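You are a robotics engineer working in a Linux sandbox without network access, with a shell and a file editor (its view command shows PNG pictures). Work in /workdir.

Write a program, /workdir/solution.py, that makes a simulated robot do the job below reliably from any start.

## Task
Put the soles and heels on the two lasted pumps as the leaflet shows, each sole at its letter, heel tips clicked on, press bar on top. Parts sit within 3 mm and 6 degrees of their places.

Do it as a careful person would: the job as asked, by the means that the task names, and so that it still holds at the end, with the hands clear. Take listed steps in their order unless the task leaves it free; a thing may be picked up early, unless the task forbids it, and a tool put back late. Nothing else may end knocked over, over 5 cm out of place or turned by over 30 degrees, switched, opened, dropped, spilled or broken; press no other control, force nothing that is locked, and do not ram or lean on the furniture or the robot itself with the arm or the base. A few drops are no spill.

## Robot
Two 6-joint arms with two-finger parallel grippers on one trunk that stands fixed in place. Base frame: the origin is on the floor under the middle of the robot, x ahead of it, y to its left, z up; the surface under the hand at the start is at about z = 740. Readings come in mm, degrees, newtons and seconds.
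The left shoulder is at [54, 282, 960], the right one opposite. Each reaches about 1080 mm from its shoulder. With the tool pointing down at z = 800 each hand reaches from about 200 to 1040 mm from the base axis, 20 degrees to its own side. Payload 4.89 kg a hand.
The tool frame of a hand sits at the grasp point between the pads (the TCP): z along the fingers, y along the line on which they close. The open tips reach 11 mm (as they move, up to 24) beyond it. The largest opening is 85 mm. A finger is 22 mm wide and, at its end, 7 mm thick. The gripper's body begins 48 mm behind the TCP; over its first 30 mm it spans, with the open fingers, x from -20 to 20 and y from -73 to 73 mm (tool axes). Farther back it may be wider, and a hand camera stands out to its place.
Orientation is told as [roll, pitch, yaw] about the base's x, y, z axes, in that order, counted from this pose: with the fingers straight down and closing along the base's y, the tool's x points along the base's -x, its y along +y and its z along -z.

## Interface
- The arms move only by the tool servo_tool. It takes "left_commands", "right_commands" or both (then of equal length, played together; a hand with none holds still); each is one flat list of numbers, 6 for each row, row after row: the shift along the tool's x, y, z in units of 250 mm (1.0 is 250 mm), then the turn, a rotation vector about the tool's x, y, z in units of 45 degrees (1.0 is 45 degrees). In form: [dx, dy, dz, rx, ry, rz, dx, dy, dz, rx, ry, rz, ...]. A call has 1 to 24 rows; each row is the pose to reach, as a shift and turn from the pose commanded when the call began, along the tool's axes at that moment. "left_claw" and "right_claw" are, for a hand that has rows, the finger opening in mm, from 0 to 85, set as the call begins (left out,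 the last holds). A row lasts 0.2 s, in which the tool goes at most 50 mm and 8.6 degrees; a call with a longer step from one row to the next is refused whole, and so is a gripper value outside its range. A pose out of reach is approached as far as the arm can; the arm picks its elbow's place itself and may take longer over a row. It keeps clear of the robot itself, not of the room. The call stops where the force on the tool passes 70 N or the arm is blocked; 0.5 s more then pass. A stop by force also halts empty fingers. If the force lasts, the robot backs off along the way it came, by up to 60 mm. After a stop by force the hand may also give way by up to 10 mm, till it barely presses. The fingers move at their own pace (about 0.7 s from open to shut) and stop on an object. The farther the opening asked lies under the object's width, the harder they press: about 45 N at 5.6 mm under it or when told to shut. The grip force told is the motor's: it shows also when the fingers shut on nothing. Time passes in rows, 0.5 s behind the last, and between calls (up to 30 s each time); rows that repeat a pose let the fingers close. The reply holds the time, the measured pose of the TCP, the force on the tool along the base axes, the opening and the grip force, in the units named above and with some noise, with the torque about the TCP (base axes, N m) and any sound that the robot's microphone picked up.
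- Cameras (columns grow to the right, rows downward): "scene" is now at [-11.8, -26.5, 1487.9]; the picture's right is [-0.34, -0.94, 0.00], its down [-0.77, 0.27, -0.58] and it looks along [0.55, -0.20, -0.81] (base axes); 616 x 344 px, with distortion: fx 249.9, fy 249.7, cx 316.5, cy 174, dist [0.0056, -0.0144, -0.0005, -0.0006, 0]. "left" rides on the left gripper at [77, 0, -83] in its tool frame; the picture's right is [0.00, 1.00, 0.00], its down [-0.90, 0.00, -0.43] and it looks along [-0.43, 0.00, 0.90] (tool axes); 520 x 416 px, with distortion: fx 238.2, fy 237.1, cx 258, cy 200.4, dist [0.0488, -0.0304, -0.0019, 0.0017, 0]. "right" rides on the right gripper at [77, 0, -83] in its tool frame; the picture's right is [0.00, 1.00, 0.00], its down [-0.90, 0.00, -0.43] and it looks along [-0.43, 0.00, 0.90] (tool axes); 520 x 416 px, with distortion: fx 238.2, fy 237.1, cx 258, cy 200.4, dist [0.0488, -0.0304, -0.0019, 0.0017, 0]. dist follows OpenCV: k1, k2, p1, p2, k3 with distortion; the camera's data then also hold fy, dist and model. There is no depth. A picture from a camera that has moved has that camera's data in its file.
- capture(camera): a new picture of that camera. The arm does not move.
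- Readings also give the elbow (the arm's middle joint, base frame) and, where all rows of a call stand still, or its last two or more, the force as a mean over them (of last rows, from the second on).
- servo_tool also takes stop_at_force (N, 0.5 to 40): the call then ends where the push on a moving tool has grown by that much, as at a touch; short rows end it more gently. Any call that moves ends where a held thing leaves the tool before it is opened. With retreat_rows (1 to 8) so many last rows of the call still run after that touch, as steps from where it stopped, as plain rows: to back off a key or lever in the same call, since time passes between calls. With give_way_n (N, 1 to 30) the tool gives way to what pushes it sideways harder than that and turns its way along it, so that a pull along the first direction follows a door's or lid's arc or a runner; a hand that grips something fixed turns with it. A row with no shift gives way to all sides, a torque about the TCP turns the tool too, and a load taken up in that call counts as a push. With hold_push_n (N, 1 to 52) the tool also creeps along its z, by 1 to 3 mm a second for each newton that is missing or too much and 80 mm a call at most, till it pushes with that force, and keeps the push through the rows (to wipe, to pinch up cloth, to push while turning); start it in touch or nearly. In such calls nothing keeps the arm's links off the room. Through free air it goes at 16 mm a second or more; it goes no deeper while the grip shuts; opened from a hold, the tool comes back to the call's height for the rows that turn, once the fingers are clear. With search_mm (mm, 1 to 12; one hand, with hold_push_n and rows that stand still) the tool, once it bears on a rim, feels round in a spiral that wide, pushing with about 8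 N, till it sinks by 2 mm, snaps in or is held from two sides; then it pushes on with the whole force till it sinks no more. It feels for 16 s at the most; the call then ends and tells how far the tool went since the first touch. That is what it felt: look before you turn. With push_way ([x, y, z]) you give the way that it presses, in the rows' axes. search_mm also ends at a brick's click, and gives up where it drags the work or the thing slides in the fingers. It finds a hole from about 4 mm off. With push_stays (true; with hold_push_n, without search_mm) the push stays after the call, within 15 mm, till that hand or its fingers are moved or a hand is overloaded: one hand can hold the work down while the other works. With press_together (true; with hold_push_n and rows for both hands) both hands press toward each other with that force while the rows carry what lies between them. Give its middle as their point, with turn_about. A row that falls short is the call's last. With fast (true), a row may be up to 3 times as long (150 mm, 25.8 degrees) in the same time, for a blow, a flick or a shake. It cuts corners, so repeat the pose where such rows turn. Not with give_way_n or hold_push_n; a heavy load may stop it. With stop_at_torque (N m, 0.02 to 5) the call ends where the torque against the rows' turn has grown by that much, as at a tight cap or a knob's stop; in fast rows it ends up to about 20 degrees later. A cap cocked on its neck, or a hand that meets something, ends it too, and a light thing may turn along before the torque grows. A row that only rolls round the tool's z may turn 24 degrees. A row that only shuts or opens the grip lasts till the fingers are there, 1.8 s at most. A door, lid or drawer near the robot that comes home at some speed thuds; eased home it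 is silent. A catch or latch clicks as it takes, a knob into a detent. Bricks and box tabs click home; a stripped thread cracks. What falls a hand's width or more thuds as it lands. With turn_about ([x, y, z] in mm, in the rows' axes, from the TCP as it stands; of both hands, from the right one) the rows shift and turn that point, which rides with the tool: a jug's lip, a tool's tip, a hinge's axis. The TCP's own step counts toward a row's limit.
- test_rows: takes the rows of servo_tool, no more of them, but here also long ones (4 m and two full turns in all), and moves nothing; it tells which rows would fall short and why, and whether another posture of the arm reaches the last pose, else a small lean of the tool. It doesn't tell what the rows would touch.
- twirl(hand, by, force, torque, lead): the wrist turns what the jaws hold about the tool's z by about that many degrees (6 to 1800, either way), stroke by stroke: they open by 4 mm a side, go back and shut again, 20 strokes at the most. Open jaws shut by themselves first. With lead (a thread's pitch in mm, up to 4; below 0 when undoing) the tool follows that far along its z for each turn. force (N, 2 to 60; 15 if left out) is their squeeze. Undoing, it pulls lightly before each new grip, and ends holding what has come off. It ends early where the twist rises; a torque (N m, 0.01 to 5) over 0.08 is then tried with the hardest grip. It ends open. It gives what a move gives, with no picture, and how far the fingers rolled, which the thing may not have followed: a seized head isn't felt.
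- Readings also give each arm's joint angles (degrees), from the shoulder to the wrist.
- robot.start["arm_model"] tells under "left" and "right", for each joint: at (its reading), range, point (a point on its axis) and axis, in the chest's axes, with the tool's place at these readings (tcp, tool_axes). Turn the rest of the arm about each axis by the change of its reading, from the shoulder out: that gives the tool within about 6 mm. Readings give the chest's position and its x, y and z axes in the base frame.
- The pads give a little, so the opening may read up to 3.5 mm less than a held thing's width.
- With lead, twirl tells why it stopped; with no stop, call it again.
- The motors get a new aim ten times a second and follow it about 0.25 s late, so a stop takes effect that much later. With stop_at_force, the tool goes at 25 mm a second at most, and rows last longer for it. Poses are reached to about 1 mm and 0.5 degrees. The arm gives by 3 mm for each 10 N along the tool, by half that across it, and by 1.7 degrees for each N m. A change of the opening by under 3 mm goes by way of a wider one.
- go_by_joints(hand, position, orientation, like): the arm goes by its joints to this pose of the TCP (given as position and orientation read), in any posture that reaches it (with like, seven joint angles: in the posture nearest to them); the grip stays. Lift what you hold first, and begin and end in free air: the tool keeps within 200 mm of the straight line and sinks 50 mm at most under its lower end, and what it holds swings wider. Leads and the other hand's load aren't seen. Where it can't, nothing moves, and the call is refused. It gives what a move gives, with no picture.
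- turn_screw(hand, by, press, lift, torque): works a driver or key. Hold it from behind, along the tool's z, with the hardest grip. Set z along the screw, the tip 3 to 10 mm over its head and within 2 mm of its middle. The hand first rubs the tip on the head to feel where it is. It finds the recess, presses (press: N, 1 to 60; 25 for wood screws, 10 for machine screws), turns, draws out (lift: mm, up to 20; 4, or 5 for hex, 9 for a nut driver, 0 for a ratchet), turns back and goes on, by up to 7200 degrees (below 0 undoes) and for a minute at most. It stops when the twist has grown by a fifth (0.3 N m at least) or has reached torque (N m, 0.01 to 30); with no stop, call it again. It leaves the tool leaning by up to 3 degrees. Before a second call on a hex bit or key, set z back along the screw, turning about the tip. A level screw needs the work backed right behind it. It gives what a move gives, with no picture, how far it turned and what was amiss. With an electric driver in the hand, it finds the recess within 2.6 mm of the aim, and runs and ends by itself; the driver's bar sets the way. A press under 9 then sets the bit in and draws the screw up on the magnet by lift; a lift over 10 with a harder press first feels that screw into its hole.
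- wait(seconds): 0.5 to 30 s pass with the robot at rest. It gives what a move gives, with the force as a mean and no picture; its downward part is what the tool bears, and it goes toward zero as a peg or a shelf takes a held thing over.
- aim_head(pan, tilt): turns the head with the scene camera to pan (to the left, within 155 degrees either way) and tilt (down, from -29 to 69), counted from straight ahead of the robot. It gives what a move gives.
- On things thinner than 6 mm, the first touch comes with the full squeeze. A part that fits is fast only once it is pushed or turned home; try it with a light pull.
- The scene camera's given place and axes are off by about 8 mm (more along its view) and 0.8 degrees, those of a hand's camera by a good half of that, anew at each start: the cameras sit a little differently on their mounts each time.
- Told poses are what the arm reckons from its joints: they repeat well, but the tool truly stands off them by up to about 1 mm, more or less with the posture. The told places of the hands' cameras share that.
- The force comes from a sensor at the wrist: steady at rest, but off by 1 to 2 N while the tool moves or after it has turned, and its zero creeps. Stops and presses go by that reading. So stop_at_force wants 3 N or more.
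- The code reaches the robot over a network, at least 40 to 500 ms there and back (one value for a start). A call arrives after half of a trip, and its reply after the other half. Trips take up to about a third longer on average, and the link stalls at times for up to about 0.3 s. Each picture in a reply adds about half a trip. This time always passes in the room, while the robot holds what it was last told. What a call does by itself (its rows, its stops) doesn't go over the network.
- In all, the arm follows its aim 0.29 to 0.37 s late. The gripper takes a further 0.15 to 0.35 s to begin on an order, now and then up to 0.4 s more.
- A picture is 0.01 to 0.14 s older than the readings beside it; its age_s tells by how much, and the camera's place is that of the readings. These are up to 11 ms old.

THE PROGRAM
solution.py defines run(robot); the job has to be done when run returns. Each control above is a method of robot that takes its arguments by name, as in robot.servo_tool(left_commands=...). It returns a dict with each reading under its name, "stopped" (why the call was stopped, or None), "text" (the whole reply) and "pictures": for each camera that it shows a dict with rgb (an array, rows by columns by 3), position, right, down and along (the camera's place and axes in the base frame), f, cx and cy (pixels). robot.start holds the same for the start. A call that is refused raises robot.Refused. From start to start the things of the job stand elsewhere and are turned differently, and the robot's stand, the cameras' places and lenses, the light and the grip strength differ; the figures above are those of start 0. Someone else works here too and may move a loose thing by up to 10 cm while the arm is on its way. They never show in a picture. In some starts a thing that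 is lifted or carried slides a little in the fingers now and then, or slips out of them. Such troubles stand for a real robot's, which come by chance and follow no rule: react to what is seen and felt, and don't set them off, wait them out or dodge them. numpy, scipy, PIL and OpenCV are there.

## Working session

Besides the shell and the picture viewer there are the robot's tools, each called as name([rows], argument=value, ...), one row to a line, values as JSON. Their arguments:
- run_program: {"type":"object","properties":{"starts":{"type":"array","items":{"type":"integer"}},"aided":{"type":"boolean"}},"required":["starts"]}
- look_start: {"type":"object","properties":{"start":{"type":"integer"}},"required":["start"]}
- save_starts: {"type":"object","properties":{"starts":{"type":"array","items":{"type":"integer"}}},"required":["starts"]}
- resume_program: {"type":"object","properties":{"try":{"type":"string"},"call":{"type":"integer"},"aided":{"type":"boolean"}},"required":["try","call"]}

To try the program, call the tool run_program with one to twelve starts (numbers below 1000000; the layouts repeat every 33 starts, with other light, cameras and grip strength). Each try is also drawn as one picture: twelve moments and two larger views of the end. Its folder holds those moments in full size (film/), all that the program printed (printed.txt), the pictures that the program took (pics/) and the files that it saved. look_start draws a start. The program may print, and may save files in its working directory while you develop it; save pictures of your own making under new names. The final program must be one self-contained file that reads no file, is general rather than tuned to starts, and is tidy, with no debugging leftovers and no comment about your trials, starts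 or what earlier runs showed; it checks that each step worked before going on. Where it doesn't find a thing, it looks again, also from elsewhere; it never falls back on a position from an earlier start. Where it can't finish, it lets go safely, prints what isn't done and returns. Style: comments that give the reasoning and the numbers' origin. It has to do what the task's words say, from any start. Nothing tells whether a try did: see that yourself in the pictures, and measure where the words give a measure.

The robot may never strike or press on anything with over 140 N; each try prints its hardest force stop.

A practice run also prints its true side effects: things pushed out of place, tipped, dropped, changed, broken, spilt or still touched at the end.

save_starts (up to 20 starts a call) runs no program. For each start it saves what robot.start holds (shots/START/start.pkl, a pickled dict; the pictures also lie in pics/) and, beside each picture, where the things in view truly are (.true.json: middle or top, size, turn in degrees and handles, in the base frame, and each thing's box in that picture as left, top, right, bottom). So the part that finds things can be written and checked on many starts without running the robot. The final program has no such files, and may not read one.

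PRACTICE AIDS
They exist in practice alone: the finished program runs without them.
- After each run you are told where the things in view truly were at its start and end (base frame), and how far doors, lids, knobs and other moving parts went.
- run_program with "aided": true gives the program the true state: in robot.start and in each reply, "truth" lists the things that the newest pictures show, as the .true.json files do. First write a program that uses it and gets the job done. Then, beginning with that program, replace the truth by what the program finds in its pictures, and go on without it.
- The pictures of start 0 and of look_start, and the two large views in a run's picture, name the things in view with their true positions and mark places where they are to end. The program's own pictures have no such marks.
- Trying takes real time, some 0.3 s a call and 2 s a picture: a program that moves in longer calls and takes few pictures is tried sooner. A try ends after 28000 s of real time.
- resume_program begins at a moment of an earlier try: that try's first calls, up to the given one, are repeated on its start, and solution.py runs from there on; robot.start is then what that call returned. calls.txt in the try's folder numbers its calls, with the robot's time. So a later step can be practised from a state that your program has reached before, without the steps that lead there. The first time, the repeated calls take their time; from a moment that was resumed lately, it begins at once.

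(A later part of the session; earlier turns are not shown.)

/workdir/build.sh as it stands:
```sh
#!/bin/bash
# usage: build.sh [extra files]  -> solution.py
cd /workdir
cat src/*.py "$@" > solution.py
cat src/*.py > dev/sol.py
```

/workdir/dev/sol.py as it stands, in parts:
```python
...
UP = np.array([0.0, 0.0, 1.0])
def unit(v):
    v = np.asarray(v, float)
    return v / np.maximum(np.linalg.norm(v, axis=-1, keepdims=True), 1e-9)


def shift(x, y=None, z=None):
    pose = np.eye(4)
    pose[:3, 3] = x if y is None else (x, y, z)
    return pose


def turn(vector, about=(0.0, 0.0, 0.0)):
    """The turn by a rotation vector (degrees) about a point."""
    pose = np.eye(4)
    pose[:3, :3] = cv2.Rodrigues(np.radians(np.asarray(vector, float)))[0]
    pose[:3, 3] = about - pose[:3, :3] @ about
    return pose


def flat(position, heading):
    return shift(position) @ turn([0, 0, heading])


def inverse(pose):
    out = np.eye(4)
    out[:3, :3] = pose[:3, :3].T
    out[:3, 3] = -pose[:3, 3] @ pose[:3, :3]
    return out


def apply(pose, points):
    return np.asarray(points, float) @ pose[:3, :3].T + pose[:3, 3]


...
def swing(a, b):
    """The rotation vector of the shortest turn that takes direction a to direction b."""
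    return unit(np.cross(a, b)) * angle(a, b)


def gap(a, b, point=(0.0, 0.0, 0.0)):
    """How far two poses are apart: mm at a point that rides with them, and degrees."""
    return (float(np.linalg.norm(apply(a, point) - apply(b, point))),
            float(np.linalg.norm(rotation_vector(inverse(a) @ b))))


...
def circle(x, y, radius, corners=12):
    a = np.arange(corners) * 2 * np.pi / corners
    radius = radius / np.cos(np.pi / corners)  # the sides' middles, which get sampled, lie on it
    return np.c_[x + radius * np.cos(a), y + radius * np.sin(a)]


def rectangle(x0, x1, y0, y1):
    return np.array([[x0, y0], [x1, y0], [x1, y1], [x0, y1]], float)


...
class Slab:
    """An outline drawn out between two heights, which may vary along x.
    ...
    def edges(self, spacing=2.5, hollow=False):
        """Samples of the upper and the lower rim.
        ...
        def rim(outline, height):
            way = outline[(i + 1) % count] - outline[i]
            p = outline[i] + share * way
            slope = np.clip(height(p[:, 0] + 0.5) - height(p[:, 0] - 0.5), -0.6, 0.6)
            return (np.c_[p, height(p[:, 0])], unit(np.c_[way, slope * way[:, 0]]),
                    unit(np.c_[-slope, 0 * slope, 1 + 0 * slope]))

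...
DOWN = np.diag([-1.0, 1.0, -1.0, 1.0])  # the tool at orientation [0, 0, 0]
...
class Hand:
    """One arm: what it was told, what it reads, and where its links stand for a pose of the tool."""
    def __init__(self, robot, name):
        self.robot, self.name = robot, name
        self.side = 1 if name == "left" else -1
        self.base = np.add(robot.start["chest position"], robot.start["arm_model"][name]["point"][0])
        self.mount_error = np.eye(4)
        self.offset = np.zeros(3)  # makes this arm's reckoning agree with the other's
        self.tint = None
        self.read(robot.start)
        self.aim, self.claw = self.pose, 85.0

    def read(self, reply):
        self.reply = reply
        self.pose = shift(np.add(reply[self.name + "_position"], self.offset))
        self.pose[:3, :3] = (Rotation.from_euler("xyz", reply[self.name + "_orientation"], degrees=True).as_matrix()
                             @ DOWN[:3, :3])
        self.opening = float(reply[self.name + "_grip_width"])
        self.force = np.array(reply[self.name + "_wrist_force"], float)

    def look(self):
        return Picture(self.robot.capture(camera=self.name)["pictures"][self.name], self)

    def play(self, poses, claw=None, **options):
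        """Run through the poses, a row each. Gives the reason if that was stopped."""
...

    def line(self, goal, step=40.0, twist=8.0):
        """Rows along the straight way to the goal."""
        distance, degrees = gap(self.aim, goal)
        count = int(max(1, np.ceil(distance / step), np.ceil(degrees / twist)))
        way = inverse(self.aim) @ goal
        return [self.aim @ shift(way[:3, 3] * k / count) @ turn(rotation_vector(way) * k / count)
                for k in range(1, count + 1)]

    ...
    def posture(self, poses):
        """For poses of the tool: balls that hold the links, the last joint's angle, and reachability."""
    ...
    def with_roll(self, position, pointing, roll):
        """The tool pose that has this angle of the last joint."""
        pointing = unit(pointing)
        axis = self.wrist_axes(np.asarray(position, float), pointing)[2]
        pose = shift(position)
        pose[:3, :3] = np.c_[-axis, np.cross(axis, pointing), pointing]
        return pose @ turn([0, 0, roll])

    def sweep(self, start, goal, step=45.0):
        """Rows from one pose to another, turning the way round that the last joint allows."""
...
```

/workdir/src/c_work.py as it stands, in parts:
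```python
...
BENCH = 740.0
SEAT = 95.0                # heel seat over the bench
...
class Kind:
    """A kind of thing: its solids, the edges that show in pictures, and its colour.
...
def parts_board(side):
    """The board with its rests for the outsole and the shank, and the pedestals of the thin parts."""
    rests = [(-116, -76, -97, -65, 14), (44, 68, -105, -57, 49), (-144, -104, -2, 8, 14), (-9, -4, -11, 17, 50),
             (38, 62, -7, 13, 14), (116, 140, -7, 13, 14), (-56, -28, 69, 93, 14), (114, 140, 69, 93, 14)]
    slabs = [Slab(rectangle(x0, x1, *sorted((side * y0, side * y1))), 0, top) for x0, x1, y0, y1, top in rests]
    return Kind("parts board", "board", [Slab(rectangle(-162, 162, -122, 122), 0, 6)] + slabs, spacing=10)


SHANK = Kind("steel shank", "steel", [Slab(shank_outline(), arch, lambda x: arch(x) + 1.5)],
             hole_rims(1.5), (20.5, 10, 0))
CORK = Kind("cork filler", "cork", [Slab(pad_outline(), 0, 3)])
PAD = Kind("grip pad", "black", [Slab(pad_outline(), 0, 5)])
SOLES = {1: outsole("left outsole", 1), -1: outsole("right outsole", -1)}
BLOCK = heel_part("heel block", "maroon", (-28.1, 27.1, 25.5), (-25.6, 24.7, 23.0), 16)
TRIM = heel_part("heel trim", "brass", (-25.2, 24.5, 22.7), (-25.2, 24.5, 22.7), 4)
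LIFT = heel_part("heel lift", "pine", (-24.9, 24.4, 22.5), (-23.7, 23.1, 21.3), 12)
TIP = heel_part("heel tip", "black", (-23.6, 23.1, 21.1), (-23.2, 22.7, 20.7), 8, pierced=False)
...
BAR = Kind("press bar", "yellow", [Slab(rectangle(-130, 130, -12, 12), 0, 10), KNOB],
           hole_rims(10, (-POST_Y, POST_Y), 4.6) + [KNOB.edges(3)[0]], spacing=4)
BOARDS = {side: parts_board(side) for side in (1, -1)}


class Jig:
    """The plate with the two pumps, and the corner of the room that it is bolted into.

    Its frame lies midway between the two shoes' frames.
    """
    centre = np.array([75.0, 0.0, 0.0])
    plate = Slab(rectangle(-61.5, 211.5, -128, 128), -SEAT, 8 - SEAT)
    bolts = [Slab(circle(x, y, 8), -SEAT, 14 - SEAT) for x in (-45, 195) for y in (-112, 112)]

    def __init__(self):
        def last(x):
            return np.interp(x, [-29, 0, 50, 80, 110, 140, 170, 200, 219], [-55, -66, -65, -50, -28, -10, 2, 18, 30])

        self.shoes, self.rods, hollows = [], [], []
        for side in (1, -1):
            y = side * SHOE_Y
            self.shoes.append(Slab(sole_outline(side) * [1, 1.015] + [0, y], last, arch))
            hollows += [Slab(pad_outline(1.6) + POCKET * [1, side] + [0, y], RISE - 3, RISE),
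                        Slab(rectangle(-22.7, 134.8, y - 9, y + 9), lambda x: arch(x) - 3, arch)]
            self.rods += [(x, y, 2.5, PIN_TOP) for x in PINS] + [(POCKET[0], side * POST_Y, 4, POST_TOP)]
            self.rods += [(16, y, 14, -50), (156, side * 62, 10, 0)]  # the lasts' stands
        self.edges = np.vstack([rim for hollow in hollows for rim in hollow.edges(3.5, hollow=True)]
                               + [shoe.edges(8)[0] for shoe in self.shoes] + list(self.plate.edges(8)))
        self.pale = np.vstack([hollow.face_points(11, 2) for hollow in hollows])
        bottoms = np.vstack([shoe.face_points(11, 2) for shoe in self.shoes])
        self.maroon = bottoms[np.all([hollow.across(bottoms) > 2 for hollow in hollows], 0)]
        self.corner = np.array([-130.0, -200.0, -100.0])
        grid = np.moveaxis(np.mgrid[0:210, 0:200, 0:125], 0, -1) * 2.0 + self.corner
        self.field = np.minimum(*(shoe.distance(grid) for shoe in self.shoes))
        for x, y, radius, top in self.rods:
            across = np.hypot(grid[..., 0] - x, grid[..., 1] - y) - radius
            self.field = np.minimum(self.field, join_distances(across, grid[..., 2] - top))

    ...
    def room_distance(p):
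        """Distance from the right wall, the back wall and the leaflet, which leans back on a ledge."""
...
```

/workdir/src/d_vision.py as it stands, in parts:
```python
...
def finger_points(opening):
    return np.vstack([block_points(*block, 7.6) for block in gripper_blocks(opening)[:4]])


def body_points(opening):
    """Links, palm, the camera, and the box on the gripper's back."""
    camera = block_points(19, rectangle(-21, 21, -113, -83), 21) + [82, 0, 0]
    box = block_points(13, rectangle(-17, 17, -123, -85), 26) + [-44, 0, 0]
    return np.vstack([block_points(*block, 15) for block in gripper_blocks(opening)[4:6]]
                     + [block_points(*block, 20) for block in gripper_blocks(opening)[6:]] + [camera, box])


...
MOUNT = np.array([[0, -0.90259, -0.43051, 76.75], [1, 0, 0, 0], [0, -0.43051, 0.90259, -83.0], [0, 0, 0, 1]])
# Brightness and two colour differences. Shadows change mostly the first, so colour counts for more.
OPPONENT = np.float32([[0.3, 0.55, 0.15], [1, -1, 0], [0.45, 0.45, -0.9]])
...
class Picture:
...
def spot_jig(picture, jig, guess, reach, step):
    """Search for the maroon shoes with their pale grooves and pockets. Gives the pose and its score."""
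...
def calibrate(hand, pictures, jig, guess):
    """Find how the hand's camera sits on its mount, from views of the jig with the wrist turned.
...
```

```bash
cd /workdir && cat > src/g_world.py <<'EOF'
# ------------------------------------------------------------------------------------------------
# The workplace: what stands where, and how the hands get about in it
# ------------------------------------------------------------------------------------------------

class Setback(Exception):
    """A step did not work out; the caller looks again and tries anew."""


class Workplace:
    def __init__(self, robot):
        self.robot = robot
        self.hands = [Hand(robot, "right"), Hand(robot, "left")]
        self.jig, self.jig_pose = Jig(), None
        self.things = []
        self.random = np.random.default_rng(0)

    def other(self, hand):
        return self.hands[hand is self.hands[0]]

    def distance(self, points, without=None, reach=30):
        """Distance of points from everything known; exact up to `reach`."""
        local = apply(inverse(self.jig_pose), points)
        out = np.minimum(np.minimum(self.jig.distance(local), self.jig.room_distance(local)), points[..., 2] - BENCH)
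        low = points[..., 2] < BENCH + 130 + reach
        points, nearest = points[low], out[low]
        for thing in self.things + [Thing(PLATE, self.jig_pose)]:
            if thing is not without:
                near = thing.encloses(points, reach)
                if near.any():
                    nearest[near] = np.minimum(nearest[near], thing.distance(points[near]))
        out[low] = nearest
        return out

    def arm_room(self, hand, poses):
        """How much room the links have, beyond 10 mm for the roughness of their model."""
        balls, _, within = hand.posture(poses)
        other = self.other(hand)
        parked = self.rest_pose(other)
        others = np.vstack([other.posture(parked)[0], apply(parked, [0, 0, -60])])
        apart = np.linalg.norm(balls[..., None, :] - others, axis=-1) - np.r_[other.BALL_RADII + 30, 130]
        room = np.minimum(self.distance(balls, reach=90), apart.min(-1)) - hand.BALL_RADII - 10
        return np.where(within, room.min(-1), -100.0)

    def room(self, poses, points, without=None):
        """For each pose of the tool, how much room these points of it have."""
        placed = np.einsum("nij,pj->npi", poses[:, :3, :3], points) + poses[:, None, :3, 3]
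        return self.distance(placed, without).min(1)

    def clearance(self, hand, poses):
        poses = np.reshape(poses, (-1, 4, 4))
        points = np.vstack([finger_points(hand.opening)[::2], body_points(hand.opening), hand.load])
        return np.minimum(self.arm_room(hand, poses), self.room(poses, points))

    def route(self, hand, goal):
        """Rows to the goal: straight if that is clear, else over higher stations nearer to the robot."""
        ends = np.array([hand.aim, goal])
        at_ends = self.clearance(hand, ends)
        middle = np.array([450.0, self.jig_pose[1, 3] / 2 + hand.side * 170, 1080.0])

        def station(pose, height, pull):
            position = np.r_[pose[:2, 3], max(pose[2, 3], height)] * (1 - pull) + middle * pull
            return hand.with_roll(position, pose[:3, 2] * (1 - pull) - UP * pull, hand.posture(pose)[1])

        choices = [(0, 0), (880, 0), (970, 0), (880, 0.25), (1020, 0.1), (900, 0.6), (0, 1)]
        best = -np.inf, None
        for i, j in sorted(itertools.product(range(len(choices)), repeat=2), key=sum):
            stations = [hand.aim, station(hand.aim, *choices[i]), station(goal, *choices[j]), goal]
            legs = [leg for leg in zip(stations, stations[1:]) if max(gap(*leg)) > 0.01]
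            poses = np.array([goal] + [pose for leg in legs for pose in hand.sweep(*leg, step=22)])
            away = np.linalg.norm(poses[:, None, :3, 3] - ends[:, :3, 3], axis=-1)
            wanted = np.minimum((at_ends - 2 + 0.1 * away).min(1), 15)
            spare = (self.clearance(hand, poses) - wanted).min()
            if spare > best[0]:
                best = spare, legs
            if spare >= 0:
                break
        if best[0] < -8:
            raise Setback("no clear way for the %s hand" % hand.name)
        return [pose for leg in best[1] for pose in hand.sweep(*leg)]

    def move(self, hand, goal, claw=None):
        stopped = hand.play(self.route(hand, goal) + [goal], claw)
        if stopped or max(gap(hand.pose, goal)) > 5:
            hand.regain()
            raise Setback("the %s hand did not get there: %s" % (hand.name, stopped or "it fell short"))

    def rest_pose(self, hand):
        """Out of the other hand's way and, on the right, with the wrist well off the wall."""
        y = 480 if hand.side > 0 else max(-520, self.jig_pose[1, 3] - 220)
        return shift(380, y, 1120) @ DOWN

    def use(self, hand):
        other = self.other(hand)
        if gap(other.aim, self.rest_pose(other))[0] > 40:
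            self.move(other, self.rest_pose(other))

    def viewpoint(self, hand, points, distance, used=(), slant=20, roll=None, margin=15):
        """The best pose of the tool for seeing the points, and what speaks against it.

        The view should be no more than `slant` off the vertical, and 35 degrees from those in `used`.
        """
        target = points.mean(0)
        stretch = np.repeat([1.0, 1.25, 1.6, 2.1], len(VIEWS))
        poses = np.tile(VIEWS, (4, 1, 1))
        back = -poses[:, :3, :3] @ GAZE
        eyes = target + back * stretch[:, None] * distance
        poses[:, :3, 3] = eyes - poses[:, :3, :3] @ MOUNT[:3, 3]
        fit_for_use = self.arm_room(hand, poses) > margin
        poses, back, eyes, stretch = (a[fit_for_use] for a in (poses, back, eyes, stretch))
        points = points[np.linspace(0, len(points), 10, endpoint=False).astype(int)]
        seen = np.einsum("npi,nij->npj", points - eyes[:, None], poses[:, :3, :3] @ MOUNT[:3, :3])
        across, down = np.abs(seen[..., 0]) / seen[..., 2], seen[..., 1] / seen[..., 2]
        shown = (across < 0.95) & (down > -0.75) & (down < np.where(across < 0.25, 0.6, 0.2))  # past the fingers
        rays = points[:, None] + unit(eyes[:, None] - points)[:, :, None] * np.arange(30, 180, 18)[:, None]
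        rays = apply(inverse(self.jig_pose), rays)
        shown &= np.minimum(self.jig.distance(rays), self.jig.room_distance(rays)).min(-1) > 0
        cost = (np.maximum(np.degrees(np.arccos(np.clip(back[:, 2], -1, 1))) - slant, 0) + 50 * (stretch - 1)
                + 100 * (1 - shown.mean(1)))
        rolls = hand.posture(poses)[1]
        cost += 0.05 * np.abs(rolls - hand.posture(hand.aim)[1]) if roll is None else 0.5 * np.abs(rolls - roll)
        for picture in used:
            apart = np.degrees(np.arccos(np.clip(back @ unit(picture.pose[:3, 3] - target), -1, 1)))
            cost += 1.5 * np.maximum(35 - apart, 0)
        for i in np.argsort(cost)[:150]:
            if self.clearance(hand, poses[i])[0] > margin:
                return poses[i], cost[i]
        return None, np.inf

    def view(self, hand, points, distance, **wishes):
        pose = self.viewpoint(hand, points, distance, **wishes)[0]
        if pose is None:
            raise Setback("the %s hand can't get a view" % hand.name)
        self.use(hand)
        self.move(hand, pose, None if len(hand.load) else 85)
        return hand.look()


EOF
python - <<'EOF'
s=open('/workdir/src/c_work.py').read()
s=s.replace('''BOARDS = {side: parts_board(side) for side in (1, -1)}

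''','''BOARDS = {side: parts_board(side) for side in (1, -1)}
PLATE = Kind("jig plate", "blue", [Slab(rectangle(-61.5, 211.5, -128, 128), -SEAT, 8 - SEAT)]
             + [Slab(circle(x, y, 8), -SEAT, 14 - SEAT) for x in (-45, 195) for y in (-112, 112)], spacing=8)


class Thing:
    def __init__(self, kind, pose, merit=1.0):
        self.kind, self.pose, self.merit = kind, pose, merit
        self.centre = apply(pose, kind.centre)
        corners = apply(pose, [c for slab in kind.slabs for c in itertools.product(*zip(slab.low, slab.high))])
        self.low, self.high = corners.min(0), corners.max(0)

    def encloses(self, points, margin):
        return np.all((points > self.low - margin) & (points < self.high + margin), -1)

    def distance(self, points):
        local = apply(inverse(self.pose), points)
        return np.min([slab.distance(local) for slab in self.kind.slabs], 0)

''').replace('''    plate = Slab(rectangle(-61.5, 211.5, -128, 128), -SEAT, 8 - SEAT)
    bolts = [Slab(circle(x, y, 8), -SEAT, 14 - SEAT) for x in (-45, 195) for y in (-112, 112)]
''','').replace("list(self.plate.edges(8)))","[PLATE.edges])")
open('/workdir/src/c_work.py','w').write(s)
s=open('/workdir/src/d_vision.py').read()
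s=s.replace('''# Brightness and two colour''','''# The middle of what it sees beside the fingers, and the turns of the tool that aim this downward.
GAZE = unit([-0.25, 0, 1])
VIEWS = np.array([turn([slant * np.cos(bearing), slant * np.sin(bearing), 0]) @ turn([180, 0, 0])
                  @ turn([0, 0, roll]) @ turn(swing(GAZE, UP))
                  for slant in range(0, 51, 10) for bearing in np.radians(range(0, 360 if slant else 1, 30))
                  for roll in range(0, 360, 30)])
# Brightness and two colour''')
open('/workdir/src/d_vision.py','w').write(s)
s=open('/workdir/src/f_arm.py').read()
s=s.replace('''        self.tint = None
''','''        self.load = np.zeros((0, 3))  # points of what it holds
''').replace('''    def line(self''','''    def regain(self):
        """Bring what the arm is told back to where it stands."""
        self.play(self.line(self.pose))

    def line(self''')
open('/workdir/src/f_arm.py','w').write(s)
EOF
cat > dev/collect.py <<'EOF'
import pickle,time
def run(robot):
    W=Workplace(robot);jig=W.jig
    W.jig_pose,sc=spot_jig(Picture(robot.start['pictures']['scene']),jig,shift(600,-150,835),480,8)
    log=[];truth={}
    cap=robot.capture
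    last={}
    class Spy:
        def __getattr__(s,n):return getattr(robot,n)
        def capture(s,**k):
            c=cap(**k);last['p']=c['pictures'][k['camera']]
            for t in c.get('truth',[])+robot.start.get('truth',[]):truth[(t['name'],tuple(t['centre']))]=t
            last['t']=c.get('truth',[])
            return c
    for h in W.hands:h.robot=Spy()
    def shot(h,tag,points,distance,**k):
        try:p=W.view(h,points,distance,**k)
        except Setback as e:
            print(tag,e,np.round(h.pose[:3,3]));return None
        log.append((h.name,tag,last['p'],h.pose,h.opening,last['t']));return p
    patch=np.array([[x,y,0] for x in(-130,0,130) for y in(-200,0,200)]+[[0,0,0]],float)
    for h in W.hands:
        P=[]
        for roll in(-115,0,115):
            p=shot(h,'cal',apply(W.jig_pose,jig.pale),200,used=P,roll=roll,slant=25,margin=40 if h is W.hands[0] else 20)
            if p:P.append(p)
        J,sup=calibrate(h,P,jig,W.jig_pose)
        if h is W.hands[0]:W.jig_pose=J
        if sup<0.7:print(h.name,sup)
        for x,y in((-170,120),(40,120),(250,150),(250,350),(40,350),(-170,350)):
            shot(h,'survey',apply(W.jig_pose,patch+[x,h.side*y,-SEAT]),330,slant=10)
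    W.things=[Thing(Kind('x','x',[Slab(rectangle(200,1000,-900,600),0,45)],spacing=100),shift(0,0,740))]
    K={k.name:k for k in[SHANK,CORK,PAD,BLOCK,TRIM,LIFT,TIP,BAR,*SOLES.values()]}
    todo=[]
    for t in list(truth.values()):
        k=K.get(t['name'])
        if not k or any(k is k2 and np.linalg.norm(np.subtract(t['centre'],t2['centre']))<8 for k2,t2,_ in todo):continue
        T=flat(t['centre'],t.get('yaw',t.get('turn',0))+(0 if k is BAR else 90))@shift(-k.centre)
        todo.append((k,t,apply(T,k.rim[:,0])))
    for h in W.hands[::-1]:
        for k,t,pts in sorted(todo,key=lambda a:a[1]['centre'][0]):
            if (t['centre'][1]-W.jig_pose[1,3]>100)!=(h.side>0):continue
            if k in(PAD,):continue
            P=[]
            for i in range(2):
                p=shot(h,(t['name'],tuple(t['centre'])),pts,150+0.6*k.radius,used=P)
                if p:P.append(p)
    pickle.dump(dict(log=log,truth=list(truth.values()),J=W.jig_pose,start=robot.start),open('survey.pkl','wb'))
    h=W.hands[0]
    print(round(h.reply['t']),round(time.process_time()))
EOF
python - <<'EOF'
import pickle
d=pickle.load(open('/workdir/runs/009_start0/survey.pkl','rb'));print(d['truth'][0])
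EOF
./build.sh dev/collect.py; cd dev; cat > fake.py <<'EOF'
# kinematic stand-in for the robot, to catch slips in the code
from sol import *
import pickle
class Fake:
    class Refused(Exception):pass
    def __init__(s,start):
        s.start=start;s.state=dict(start);s.T={};s.n=0
        for n in('left','right'):
            T=shift(start[n+'_position']);T[:3,:3]=Rotation.from_euler('xyz',start[n+'_orientation'],degrees=True).as_matrix()@DOWN[:3,:3];s.T[n]=T
    def servo_tool(s,**k):
        for n in s.T:
            if n+'_commands' in k:
                r=np.reshape(k[n+'_commands'],(-1,6));prev=np.eye(4);assert len(r)<=24
                for x in r:
                    M=shift(x[:3]*250)@turn(x[3:]*45);g=gap(prev,M);assert g[0]<=50 and g[1]<=8.6,g;prev=M
                s.T[n]=s.T[n]@M;s.state['t']+=0.5+0.2*len(r)
                s.state[n+'_position']=s.T[n][:3,3].tolist();s.state[n+'_orientation']=Rotation.from_matrix(s.T[n][:3,:3]@DOWN[:3,:3]).as_euler('xyz',degrees=True).tolist()
                if n+'_claw' in k:s.state[n+'_grip_width']=k[n+'_claw']
        return dict(s.state)
    def capture(s,camera):
        p=dict(s.start['pictures'][camera])
        if camera!='scene':
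            C=s.T[camera]@MOUNT;p.update(position=C[:3,3],right=C[:3,0],down=C[:3,1],along=C[:3,2])
        return dict(pictures={camera:p},truth=[])
EOF
cat > t.py <<'EOF'
from fake import *
import sys,time;sys.path.insert(0,'..')
import solution
d=pickle.load(open('../runs/009_start20/survey.pkl','rb'))
solution.calibrate=lambda h,P,j,g:(g,1)
import cProfile,pstats
cProfile.run("solution.run(Fake(d['start']))",'/tmp/p');pstats.Stats('/tmp/p').sort_stats('cumtime').print_stats(14)
EOF
python t.py 2>&1 | cut -c1-150 | tail -30
```

```text
{'name': 'steel shank', 'centre': [412.0, 136.0, 752.0], 'size': [14.0, 142.0, 36.0], 'yaw': -176.0, 'tilt': 21, 'foot_top_z': [711.0, 794.0]}
124 14
Wed Dec 23 02:17:03 2026    /tmp/p

         1928675 function calls (1928657 primitive calls) in 12.490 seconds

   Ordered by: cumulative time
   List reduced from 321 to 14 due to restriction <14>

   ncalls  tottime  percall  cumtime  percall filename:lineno(function)
        1    0.000    0.000   12.490   12.490 {built-in method builtins.exec}
        1    0.002    0.002   12.490   12.490 <string>:1(<module>)
        1    0.002    0.002   12.487   12.487 /workdir/dev/../solution.py:843(run)
       46    0.001    0.000    5.003    0.109 /workdir/dev/../solution.py:857(shot)
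       46    0.001    0.000    5.002    0.109 /workdir/dev/../solution.py:833(view)
        1    0.002    0.002    4.991    4.991 /workdir/dev/../solution.py:714(__init__)
        1    1.542    1.542    4.989    4.989 /workdir/dev/../solution.py:301(__init__)
       46    0.200    0.004    2.953    0.064 /workdir/dev/../solution.py:801(viewpoint)
      315    0.084    0.000    1.852    0.006 /workdir/dev/../solution.py:136(distance)
      327    1.404    0.004    1.826    0.006 /workdir/dev/../solution.py:126(across)
        3    0.001    0.000    1.825    0.608 /workdir/dev/../solution.py:320(<genexpr>)
     1685    1.796    0.001    1.796    0.001 /workdir/dev/../solution.py:82(join_distances)
       49    0.001    0.000    1.763    0.036 /workdir/dev/../solution.py:785(move)
       49    0.005    0.000    1.563    0.032 /workdir/dev/../solution.py:758(route)
```

run_program(starts=[35,36,47], aided=true)

```text
start 35: the program ran to its end; ended at 164 s after 100 calls; force stops 0; side effects: none; picture: runs/010_start35/film.png
truly, at the start (base frame, mm): steel shank middle [587.0, -268.0, 752.0], turned -85.0 degrees; cork filler middle [798.0, -80.0, 755.0], turned -89.0 degrees; left outsole middle [589.0, -100.0, 750.0], turned -94.0 degrees; grip pad middle [876.0, -78.0, 756.0], turned -89.0 degrees; heel block middle [778.0, 21.0, 754.0], turned -14.0 degrees; heel trim middle [704.0, -4.0, 756.0], turned -89.0 degrees; heel lift middle [479.0, 25.0, 746.0], turned 45.0 degrees; steel shank middle [509.0, -453.0, 752.0], turned -3.0 degrees; cork filler middle [672.0, -701.0, 755.0], turned -89.0 degrees; right outsole middle [523.0, -691.0, 771.0], turned -98.0 degrees; grip pad middle [750.0, -699.0, 756.0], turned -89.0 degrees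; heel block middle [443.0, -800.0, 752.0], turned 75.0 degrees; heel trim middle [580.0, -780.0, 756.0], turned -89.0 degrees; heel lift middle [852.0, -693.0, 746.0], turned 154.0 degrees; press bar middle [426.0, -385.0, 758.0], turned 101.0 degrees; heel tip middle [872.0, 0.0, 758.0], turned -89.0 degrees
truly, at the end (base frame, mm): steel shank middle [587.0, -268.0, 752.0], turned -85.0 degrees; cork filler middle [798.0, -80.0, 755.0], turned -89.0 degrees; left outsole middle [589.0, -100.0, 750.0], turned -94.0 degrees; grip pad middle [876.0, -78.0, 756.0], turned -89.0 degrees; heel block middle [778.0, 21.0, 754.0], turned -14.0 degrees; heel trim middle [704.0, -4.0, 756.0], turned -89.0 degrees; heel lift middle [479.0, 25.0, 746.0], turned 45.0 degrees; steel shank middle [509.0, -453.0, 752.0], turned -3.0 degrees; cork filler middle [672.0, -701.0, 755.0], turned -89.0 degrees; right outsole middle [523.0, -691.0, 771.0], turned -98.0 degrees; grip pad middle [750.0, -699.0, 756.0], turned -89.0 degrees; heel block middle [443.0, -800.0, 752.0], turned 75.0 degrees; heel trim middle [580.0, -780.0, 756.0], turned -89.0 degrees; heel lift middle [852.0, -693.0, 746.0], turned 154.0 degrees; press bar middle [426.0, -385.0, 758.0], turned 101.0 degrees; heel tip middle [872.0, 0.0, 758.0], turned -89.0 degrees
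164 13

start 36: the program ran to its end; ended at 156 s after 95 calls; force stops 0; side effects: none; picture: runs/010_start36/film.png
truly, at the start (base frame, mm): steel shank middle [434.0, -73.0, 752.0], turned 80.0 degrees; cork filler middle [697.0, 59.0, 755.0], turned -88.0 degrees; left outsole middle [648.0, -19.0, 774.0], turned -88.0 degrees; grip pad middle [775.0, 61.0, 756.0], turned -88.0 degrees; heel block middle [353.0, 154.0, 748.0], turned -148.0 degrees; heel trim middle [602.0, 135.0, 756.0], turned -88.0 degrees; heel lift middle [766.0, 227.0, 746.0], turned -134.0 degrees; steel shank middle [669.0, -556.0, 761.0], turned 92.0 degrees; cork filler middle [702.0, -498.0, 755.0], turned -89.0 degrees; right outsole middle [650.0, -422.0, 774.0], turned -89.0 degrees; grip pad middle [780.0, -497.0, 756.0], turned -89.0 degrees; heel block middle [481.0, -588.0, 752.0], turned -15.0 degrees; heel trim middle [611.0, -578.0, 756.0], turned -89.0 degrees; heel lift middle [691.0, -663.0, 746.0], turned -22.0 degrees; press bar middle [402.0, -326.0, 758.0], turned -75.0 degrees; heel tip middle [770.0, 139.0, 758.0], turned -88.0 degrees
truly, at the end (base frame, mm): steel shank middle [434.0, -73.0, 752.0], turned 80.0 degrees; cork filler middle [697.0, 59.0, 755.0], turned -88.0 degrees; left outsole middle [648.0, -19.0, 774.0], turned -88.0 degrees; grip pad middle [775.0, 61.0, 756.0], turned -88.0 degrees; heel block middle [353.0, 154.0, 748.0], turned -148.0 degrees; heel trim middle [602.0, 135.0, 756.0], turned -88.0 degrees; heel lift middle [766.0, 227.0, 746.0], turned -134.0 degrees; steel shank middle [669.0, -556.0, 761.0], turned 92.0 degrees; cork filler middle [702.0, -498.0, 755.0], turned -89.0 degrees;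 right outsole middle [650.0, -422.0, 774.0], turned -89.0 degrees; grip pad middle [780.0, -497.0, 756.0], turned -89.0 degrees; heel trim middle [611.0, -578.0, 756.0], turned -89.0 degrees; heel lift middle [691.0, -663.0, 746.0], turned -22.0 degrees; press bar middle [402.0, -326.0, 758.0], turned -75.0 degrees; heel tip middle [770.0, 139.0, 758.0], turned -88.0 degrees; heel tip middle [779.0, -575.0, 758.0], turned -89.0 degrees
156 13

start 47: the program ran to its end; ended at 185 s after 97 calls; force stops 0; side effects: none; picture: runs/010_start47/film.png
truly, at the start (base frame, mm): steel shank middle [436.0, 178.0, 750.0], turned -96.0 degrees; cork filler middle [660.0, 134.0, 755.0], turned -94.0 degrees; left outsole middle [493.0, 32.0, 751.0], turned 69.0 degrees; grip pad middle [738.0, 128.0, 756.0], turned -94.0 degrees; heel block middle [472.0, 233.0, 754.0], turned -72.0 degrees; heel trim middle [573.0, 218.0, 756.0], turned -94.0 degrees; heel lift middle [895.0, 148.0, 746.0], turned -95.0 degrees; steel shank middle [541.0, -511.0, 758.0], turned 77.0 degrees; cork filler middle [744.0, -445.0, 755.0], turned -90.0 degrees; right outsole middle [693.0, -368.0, 774.0], turned -90.0 degrees; grip pad middle [822.0, -446.0, 756.0], turned -90.0 degrees; heel block middle [670.0, -618.0, 748.0], turned 0.0 degrees; heel trim middle [651.0, -523.0, 756.0], turned -90.0 degrees; heel lift middle [462.0, -362.0, 746.0], turned -119.0 degrees; press bar middle [398.0, -210.0, 758.0], turned -144.0 degrees; heel tip middle [741.0, 206.0, 758.0], turned -94.0 degrees
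truly, at the end (base frame, mm): steel shank middle [436.0, 178.0, 750.0], turned -96.0 degrees; cork filler middle [660.0, 134.0, 755.0], turned -94.0 degrees; left outsole middle [493.0, 32.0, 751.0], turned 69.0 degrees; grip pad middle [738.0, 128.0, 756.0], turned -94.0 degrees; heel block middle [472.0, 233.0, 754.0], turned -72.0 degrees; heel trim middle [573.0, 218.0, 756.0], turned -94.0 degrees; heel lift middle [895.0, 148.0, 746.0], turned -95.0 degrees; steel shank middle [541.0, -511.0, 758.0], turned 77.0 degrees; cork filler middle [744.0, -445.0, 755.0], turned -90.0 degrees; right outsole middle [693.0, -368.0, 774.0], turned -90.0 degrees; grip pad middle [822.0, -446.0, 756.0], turned -90.0 degrees; heel block middle [670.0, -618.0, 748.0], turned 0.0 degrees; heel trim middle [651.0, -523.0, 756.0], turned -90.0 degrees; heel lift middle [462.0, -362.0, 746.0], turned -119.0 degrees; press bar middle [398.0, -210.0, 758.0], turned -144.0 degrees; heel tip middle [741.0, 206.0, 758.0], turned -94.0 degrees
184 15
```

run_program(starts=[45,53,40,65,54,52], aided=true)

```text
start 45: the program ran to its end; ended at 160 s after 95 calls; force stops 0; side effects: none; picture: runs/011_start45/film.png
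truly, at the start (base frame, mm): steel shank middle [630.0, 116.0, 758.0], turned 44.0 degrees; cork filler middle [746.0, 55.0, 755.0], turned -92.0 degrees; left outsole middle [693.0, -20.0, 774.0], turned -92.0 degrees; grip pad middle [824.0, 53.0, 756.0], turned -92.0 degrees; heel block middle [388.0, -52.0, 748.0], turned 30.0 degrees; heel trim middle [657.0, 136.0, 756.0], turned -92.0 degrees; heel lift middle [331.0, 114.0, 746.0], turned -7.0 degrees; steel shank middle [741.0, -666.0, 747.0], turned -127.0 degrees; cork filler middle [693.0, -509.0, 755.0], turned -90.0 degrees; right outsole middle [628.0, -366.0, 756.0], turned -87.0 degrees; grip pad middle [771.0, -509.0, 756.0], turned -90.0 degrees; heel block middle [587.0, -511.0, 754.0], turned 9.0 degrees; heel trim middle [601.0, -587.0, 756.0], turned -90.0 degrees; heel lift middle [938.0, -556.0, 746.0], turned -121.0 degrees; press bar middle [408.0, -291.0, 758.0], turned 86.0 degrees; heel tip middle [824.0, 131.0, 758.0], turned -92.0 degrees
truly, at the end (base frame, mm): steel shank middle [630.0, 116.0, 758.0], turned 44.0 degrees; cork filler middle [746.0, 55.0, 755.0], turned -92.0 degrees; left outsole middle [693.0, -20.0, 774.0], turned -92.0 degrees; grip pad middle [824.0, 53.0, 756.0], turned -92.0 degrees; heel block middle [388.0, -52.0, 748.0], turned 30.0 degrees; heel trim middle [657.0, 136.0, 756.0], turned -92.0 degrees; heel lift middle [331.0, 114.0, 746.0], turned -7.0 degrees; steel shank middle [741.0, -666.0, 747.0], turned -127.0 degrees; cork filler middle [693.0, -509.0, 755.0], turned -90.0 degrees; right outsole middle [628.0, -366.0, 756.0], turned -87.0 degrees; grip pad middle [771.0, -509.0, 756.0], turned -90.0 degrees; heel block middle [587.0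, -511.0, 754.0], turned 9.0 degrees; heel lift middle [938.0, -556.0, 746.0], turned -121.0 degrees; press bar middle [408.0, -291.0, 758.0], turned 86.0 degrees; heel tip middle [824.0, 131.0, 758.0], turned -92.0 degrees; heel tip middle [769.0, -587.0, 758.0], turned -90.0 degrees
159 11

start 53: the program ran to its end; ended at 160 s after 97 calls; force stops 0; side effects: none; picture: runs/011_start53/film.png
truly, at the start (base frame, mm): steel shank middle [484.0, 25.0, 752.0], turned -95.0 degrees; cork filler middle [694.0, -132.0, 755.0], turned -90.0 degrees; left outsole middle [602.0, -166.0, 767.0], turned -86.0 degrees; grip pad middle [772.0, -132.0, 756.0], turned -90.0 degrees; heel block middle [390.0, -235.0, 748.0], turned -55.0 degrees; heel trim middle [602.0, -54.0, 756.0], turned -90.0 degrees; heel lift middle [486.0, -30.0, 752.0], turned -174.0 degrees; steel shank middle [663.0, -702.0, 772.0], turned -90.0 degrees; cork filler middle [788.0, -701.0, 755.0], turned -90.0 degrees; right outsole middle [593.0, -610.0, 750.0], turned -93.0 degrees; grip pad middle [866.0, -700.0, 756.0], turned -90.0 degrees; heel block middle [602.0, -835.0, 752.0], turned 86.0 degrees; heel trim middle [696.0, -779.0, 756.0], turned -90.0 degrees; heel lift middle [801.0, -854.0, 746.0], turned -176.0 degrees; press bar middle [368.0, -418.0, 758.0], turned 138.0 degrees; heel tip middle [770.0, -54.0, 758.0], turned -90.0 degrees
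truly, at the end (base frame, mm): steel shank middle [484.0, 25.0, 752.0], turned -95.0 degrees; cork filler middle [694.0, -132.0, 755.0], turned -90.0 degrees; left outsole middle [602.0, -166.0, 767.0], turned -86.0 degrees; grip pad middle [772.0, -132.0, 756.0], turned -90.0 degrees; heel block middle [390.0, -235.0, 748.0], turned -55.0 degrees; heel trim middle [602.0, -54.0, 756.0], turned -90.0 degrees; heel lift middle [486.0, -30.0, 752.0], turned -174.0 degrees; steel shank middle [663.0, -702.0, 772.0], turned -90.0 degrees; cork filler middle [788.0, -701.0, 755.0], turned -90.0 degrees; right outsole middle [593.0, -610.0, 750.0], turned -93.0 degrees; grip pad middle [866.0, -700.0, 756.0], turned -90.0 degrees; heel block middle [602.0, -835.0, 752.0], turned 86.0 degrees; heel trim middle [696.0, -779.0, 756.0], turned -90.0 degrees; heel lift middle [801.0, -854.0, 746.0], turned -176.0 degrees; press bar middle [368.0, -418.0, 758.0], turned 138.0 degrees; heel tip middle [770.0, -54.0, 758.0], turned -90.0 degrees
160 10

start 40: the program ran to its end; ended at 149 s after 98 calls; force stops 0; side effects: none; picture: runs/011_start40/film.png
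truly, at the start (base frame, mm): steel shank middle [430.0, -35.0, 752.0], turned -141.0 degrees; cork filler middle [693.0, 19.0, 755.0], turned -90.0 degrees; left outsole middle [591.0, 17.0, 755.0], turned 26.0 degrees; grip pad middle [771.0, 19.0, 756.0], turned -90.0 degrees; heel block middle [458.0, 79.0, 752.0], turned 162.0 degrees; heel trim middle [601.0, 97.0, 756.0], turned -90.0 degrees; heel lift middle [898.0, -18.0, 746.0], turned -57.0 degrees; steel shank middle [404.0, -379.0, 752.0], turned 38.0 degrees; cork filler middle [688.0, -556.0, 755.0], turned -92.0 degrees; right outsole middle [598.0, -470.0, 774.0], turned -91.0 degrees; grip pad middle [766.0, -559.0, 756.0], turned -92.0 degrees; heel block middle [407.0, -598.0, 748.0], turned 16.0 degrees; heel trim middle [593.0, -631.0, 756.0], turned -92.0 degrees; heel lift middle [908.0, -565.0, 746.0], turned -162.0 degrees; press bar middle [481.0, -270.0, 758.0], turned -90.0 degrees; heel tip middle [769.0, 97.0, 758.0], turned -90.0 degrees
truly, at the end (base frame, mm): steel shank middle [430.0, -35.0, 752.0], turned -141.0 degrees; cork filler middle [693.0, 19.0, 755.0], turned -90.0 degrees; left outsole middle [591.0, 17.0, 755.0], turned 26.0 degrees; grip pad middle [771.0, 19.0, 756.0], turned -90.0 degrees; heel block middle [458.0, 79.0, 752.0], turned 162.0 degrees; heel trim middle [601.0, 97.0, 756.0], turned -90.0 degrees; heel lift middle [898.0, -18.0, 746.0], turned -57.0 degrees; steel shank middle [404.0, -379.0, 752.0], turned 38.0 degrees; cork filler middle [688.0, -556.0, 755.0], turned -92.0 degrees; right outsole middle [598.0, -470.0, 774.0], turned -91.0 degrees; grip pad middle [766.0, -559.0, 756.0], turned -92.0 degrees; heel trim middle [593.0, -631.0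, 756.0], turned -92.0 degrees; heel lift middle [908.0, -565.0, 746.0], turned -162.0 degrees; press bar middle [481.0, -270.0, 758.0], turned -90.0 degrees; heel tip middle [769.0, 97.0, 758.0], turned -90.0 degrees; heel tip middle [761.0, -637.0, 758.0], turned -92.0 degrees
149 11

start 65: the program ran to its end; ended at 144 s after 95 calls; force stops 0; side effects: none; picture: runs/011_start65/film.png
truly, at the start (base frame, mm): steel shank middle [763.0, -74.0, 747.0], turned -90.0 degrees; cork filler middle [686.0, 69.0, 755.0], turned -89.0 degrees; left outsole middle [565.0, -117.0, 757.0], turned -31.0 degrees; grip pad middle [764.0, 70.0, 756.0], turned -89.0 degrees; heel block middle [402.0, 46.0, 748.0], turned 133.0 degrees; heel trim middle [592.0, 144.0, 756.0], turned -89.0 degrees; heel lift middle [908.0, 212.0, 746.0], turned 66.0 degrees; steel shank middle [720.0, -582.0, 758.0], turned -9.0 degrees; cork filler middle [717.0, -536.0, 751.0], turned 103.0 degrees; right outsole middle [664.0, -423.0, 774.0], turned -90.0 degrees; grip pad middle [794.0, -499.0, 756.0], turned -90.0 degrees; heel block middle [497.0, -413.0, 753.0], turned -179.0 degrees; heel trim middle [624.0, -578.0, 756.0], turned -90.0 degrees; heel lift middle [876.0, -637.0, 746.0], turned 166.0 degrees; press bar middle [377.0, -278.0, 758.0], turned -77.0 degrees; heel tip middle [760.0, 148.0, 758.0], turned -89.0 degrees
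truly, at the end (base frame, mm): steel shank middle [763.0, -74.0, 747.0], turned -90.0 degrees; cork filler middle [686.0, 69.0, 755.0], turned -89.0 degrees; left outsole middle [565.0, -117.0, 757.0], turned -31.0 degrees; grip pad middle [764.0, 70.0, 756.0], turned -89.0 degrees; heel block middle [402.0, 46.0, 748.0], turned 133.0 degrees; heel trim middle [592.0, 144.0, 756.0], turned -89.0 degrees; heel lift middle [908.0, 212.0, 746.0], turned 66.0 degrees; steel shank middle [720.0, -582.0, 758.0], turned -9.0 degrees; cork filler middle [717.0, -536.0, 751.0], turned 103.0 degrees; right outsole middle [664.0, -423.0, 774.0], turned -90.0 degrees; grip pad middle [794.0, -499.0, 756.0], turned -90.0 degrees; heel block middle [497.0, -413.0, 753.0], turned -179.0 degrees; heel trim middle [624.0, -578.0, 756.0], turned -90.0 degrees; heel lift middle [876.0, -637.0, 746.0], turned 166.0 degrees; press bar middle [377.0, -278.0, 758.0], turned -77.0 degrees; heel tip middle [760.0, 148.0, 758.0], turned -89.0 degrees
144 10

start 54: the program ran to its end; ended at 141 s after 95 calls; force stops 0; side effects: none; picture: runs/011_start54/film.png
truly, at the start (base frame, mm): steel shank middle [551.0, -279.0, 762.0], turned 158.0 degrees; cork filler middle [693.0, 69.0, 755.0], turned -90.0 degrees; left outsole middle [642.0, -8.0, 774.0], turned -90.0 degrees; grip pad middle [771.0, 69.0, 756.0], turned -90.0 degrees; heel block middle [368.0, 3.0, 748.0], turned -11.0 degrees; heel trim middle [601.0, 147.0, 756.0], turned -90.0 degrees; heel lift middle [622.0, 229.0, 746.0], turned -145.0 degrees; steel shank middle [490.0, -679.0, 752.0], turned 96.0 degrees; cork filler middle [788.0, -513.0, 755.0], turned -88.0 degrees; right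 outsole middle [395.0, -176.0, 748.0], turned -11.0 degrees; grip pad middle [866.0, -510.0, 756.0], turned -88.0 degrees; heel block middle [455.0, -470.0, 748.0], turned -89.0 degrees; heel trim middle [699.0, -594.0, 756.0], turned -88.0 degrees; heel lift middle [633.0, -478.0, 752.0], turned 122.0 degrees; press bar middle [481.0, -220.0, 758.0], turned -90.0 degrees; heel tip middle [769.0, 147.0, 758.0], turned -90.0 degrees
truly, at the end (base frame, mm): steel shank middle [551.0, -279.0, 762.0], turned 158.0 degrees; cork filler middle [693.0, 69.0, 755.0], turned -90.0 degrees; left outsole middle [642.0, -8.0, 774.0], turned -90.0 degrees; grip pad middle [771.0, 69.0, 756.0], turned -90.0 degrees; heel block middle [368.0, 3.0, 748.0], turned -11.0 degrees; heel trim middle [601.0, 147.0, 756.0], turned -90.0 degrees; heel lift middle [622.0, 229.0, 746.0], turned -145.0 degrees; steel shank middle [490.0, -679.0, 752.0], turned 96.0 degrees; cork filler middle [788.0, -513.0, 755.0], turned -88.0 degrees; right outsole middle [395.0, -176.0, 748.0], turned -11.0 degrees; grip pad middle [866.0, -510.0, 756.0], turned -88.0 degrees; heel block middle [455.0, -470.0, 748.0], turned -89.0 degrees; heel trim middle [699.0, -594.0, 756.0], turned -88.0 degrees; heel lift middle [633.0, -478.0, 752.0], turned 122.0 degrees; press bar middle [481.0, -220.0, 758.0], turned -90.0 degrees; heel tip middle [769.0, 147.0, 758.0], turned -90.0 degrees
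140 10

start 52: the program ran to its end; ended at 135 s after 95 calls; force stops 0; side effects: none; picture: runs/011_start52/film.png
truly, at the start (base frame, mm): steel shank middle [677.0, 147.0, 770.0], turned -9.0 degrees; cork filler middle [764.0, 62.0, 755.0], turned -100.0 degrees; left outsole middle [701.0, -5.0, 774.0], turned -100.0 degrees; grip pad middle [841.0, 48.0, 756.0], turned -100.0 degrees; heel block middle [771.0, 136.0, 754.0], turned -80.0 degrees; heel trim middle [687.0, 155.0, 756.0], turned -100.0 degrees; heel lift middle [413.0, 55.0, 746.0], turned 15.0 degrees; steel shank middle [530.0, -598.0, 758.0], turned 10.0 degrees; cork filler middle [683.0, -496.0, 755.0], turned -91.0 degrees; right outsole middle [633.0, -419.0, 774.0], turned -91.0 degrees; grip pad middle [761.0, -497.0, 756.0], turned -91.0 degrees; heel block middle [389.0, -338.0, 748.0], turned -150.0 degrees; heel trim middle [590.0, -573.0, 756.0], turned -91.0 degrees; heel lift middle [672.0, -670.0, 746.0], turned 100.0 degrees; press bar middle [376.0, -184.0, 758.0], turned -38.0 degrees; heel tip middle [853.0, 125.0, 758.0], turned -100.0 degrees
truly, at the end (base frame, mm): steel shank middle [677.0, 147.0, 770.0], turned -9.0 degrees; cork filler middle [764.0, 62.0, 755.0], turned -100.0 degrees; left outsole middle [701.0, -5.0, 774.0], turned -100.0 degrees; grip pad middle [841.0, 48.0, 756.0], turned -100.0 degrees; heel block middle [771.0, 136.0, 754.0], turned -80.0 degrees; heel trim middle [687.0, 155.0, 756.0], turned -100.0 degrees; heel lift middle [413.0, 55.0, 746.0], turned 15.0 degrees; steel shank middle [530.0, -598.0, 758.0], turned 10.0 degrees; cork filler middle [683.0, -496.0, 755.0], turned -91.0 degrees;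 right outsole middle [633.0, -419.0, 774.0], turned -91.0 degrees; grip pad middle [761.0, -497.0, 756.0], turned -91.0 degrees; heel block middle [389.0, -338.0, 748.0], turned -150.0 degrees; heel trim middle [590.0, -573.0, 756.0], turned -91.0 degrees; heel lift middle [672.0, -670.0, 746.0], turned 100.0 degrees; press bar middle [376.0, -184.0, 758.0], turned -38.0 degrees; heel tip middle [853.0, 125.0, 758.0], turned -100.0 degrees
134 10
```

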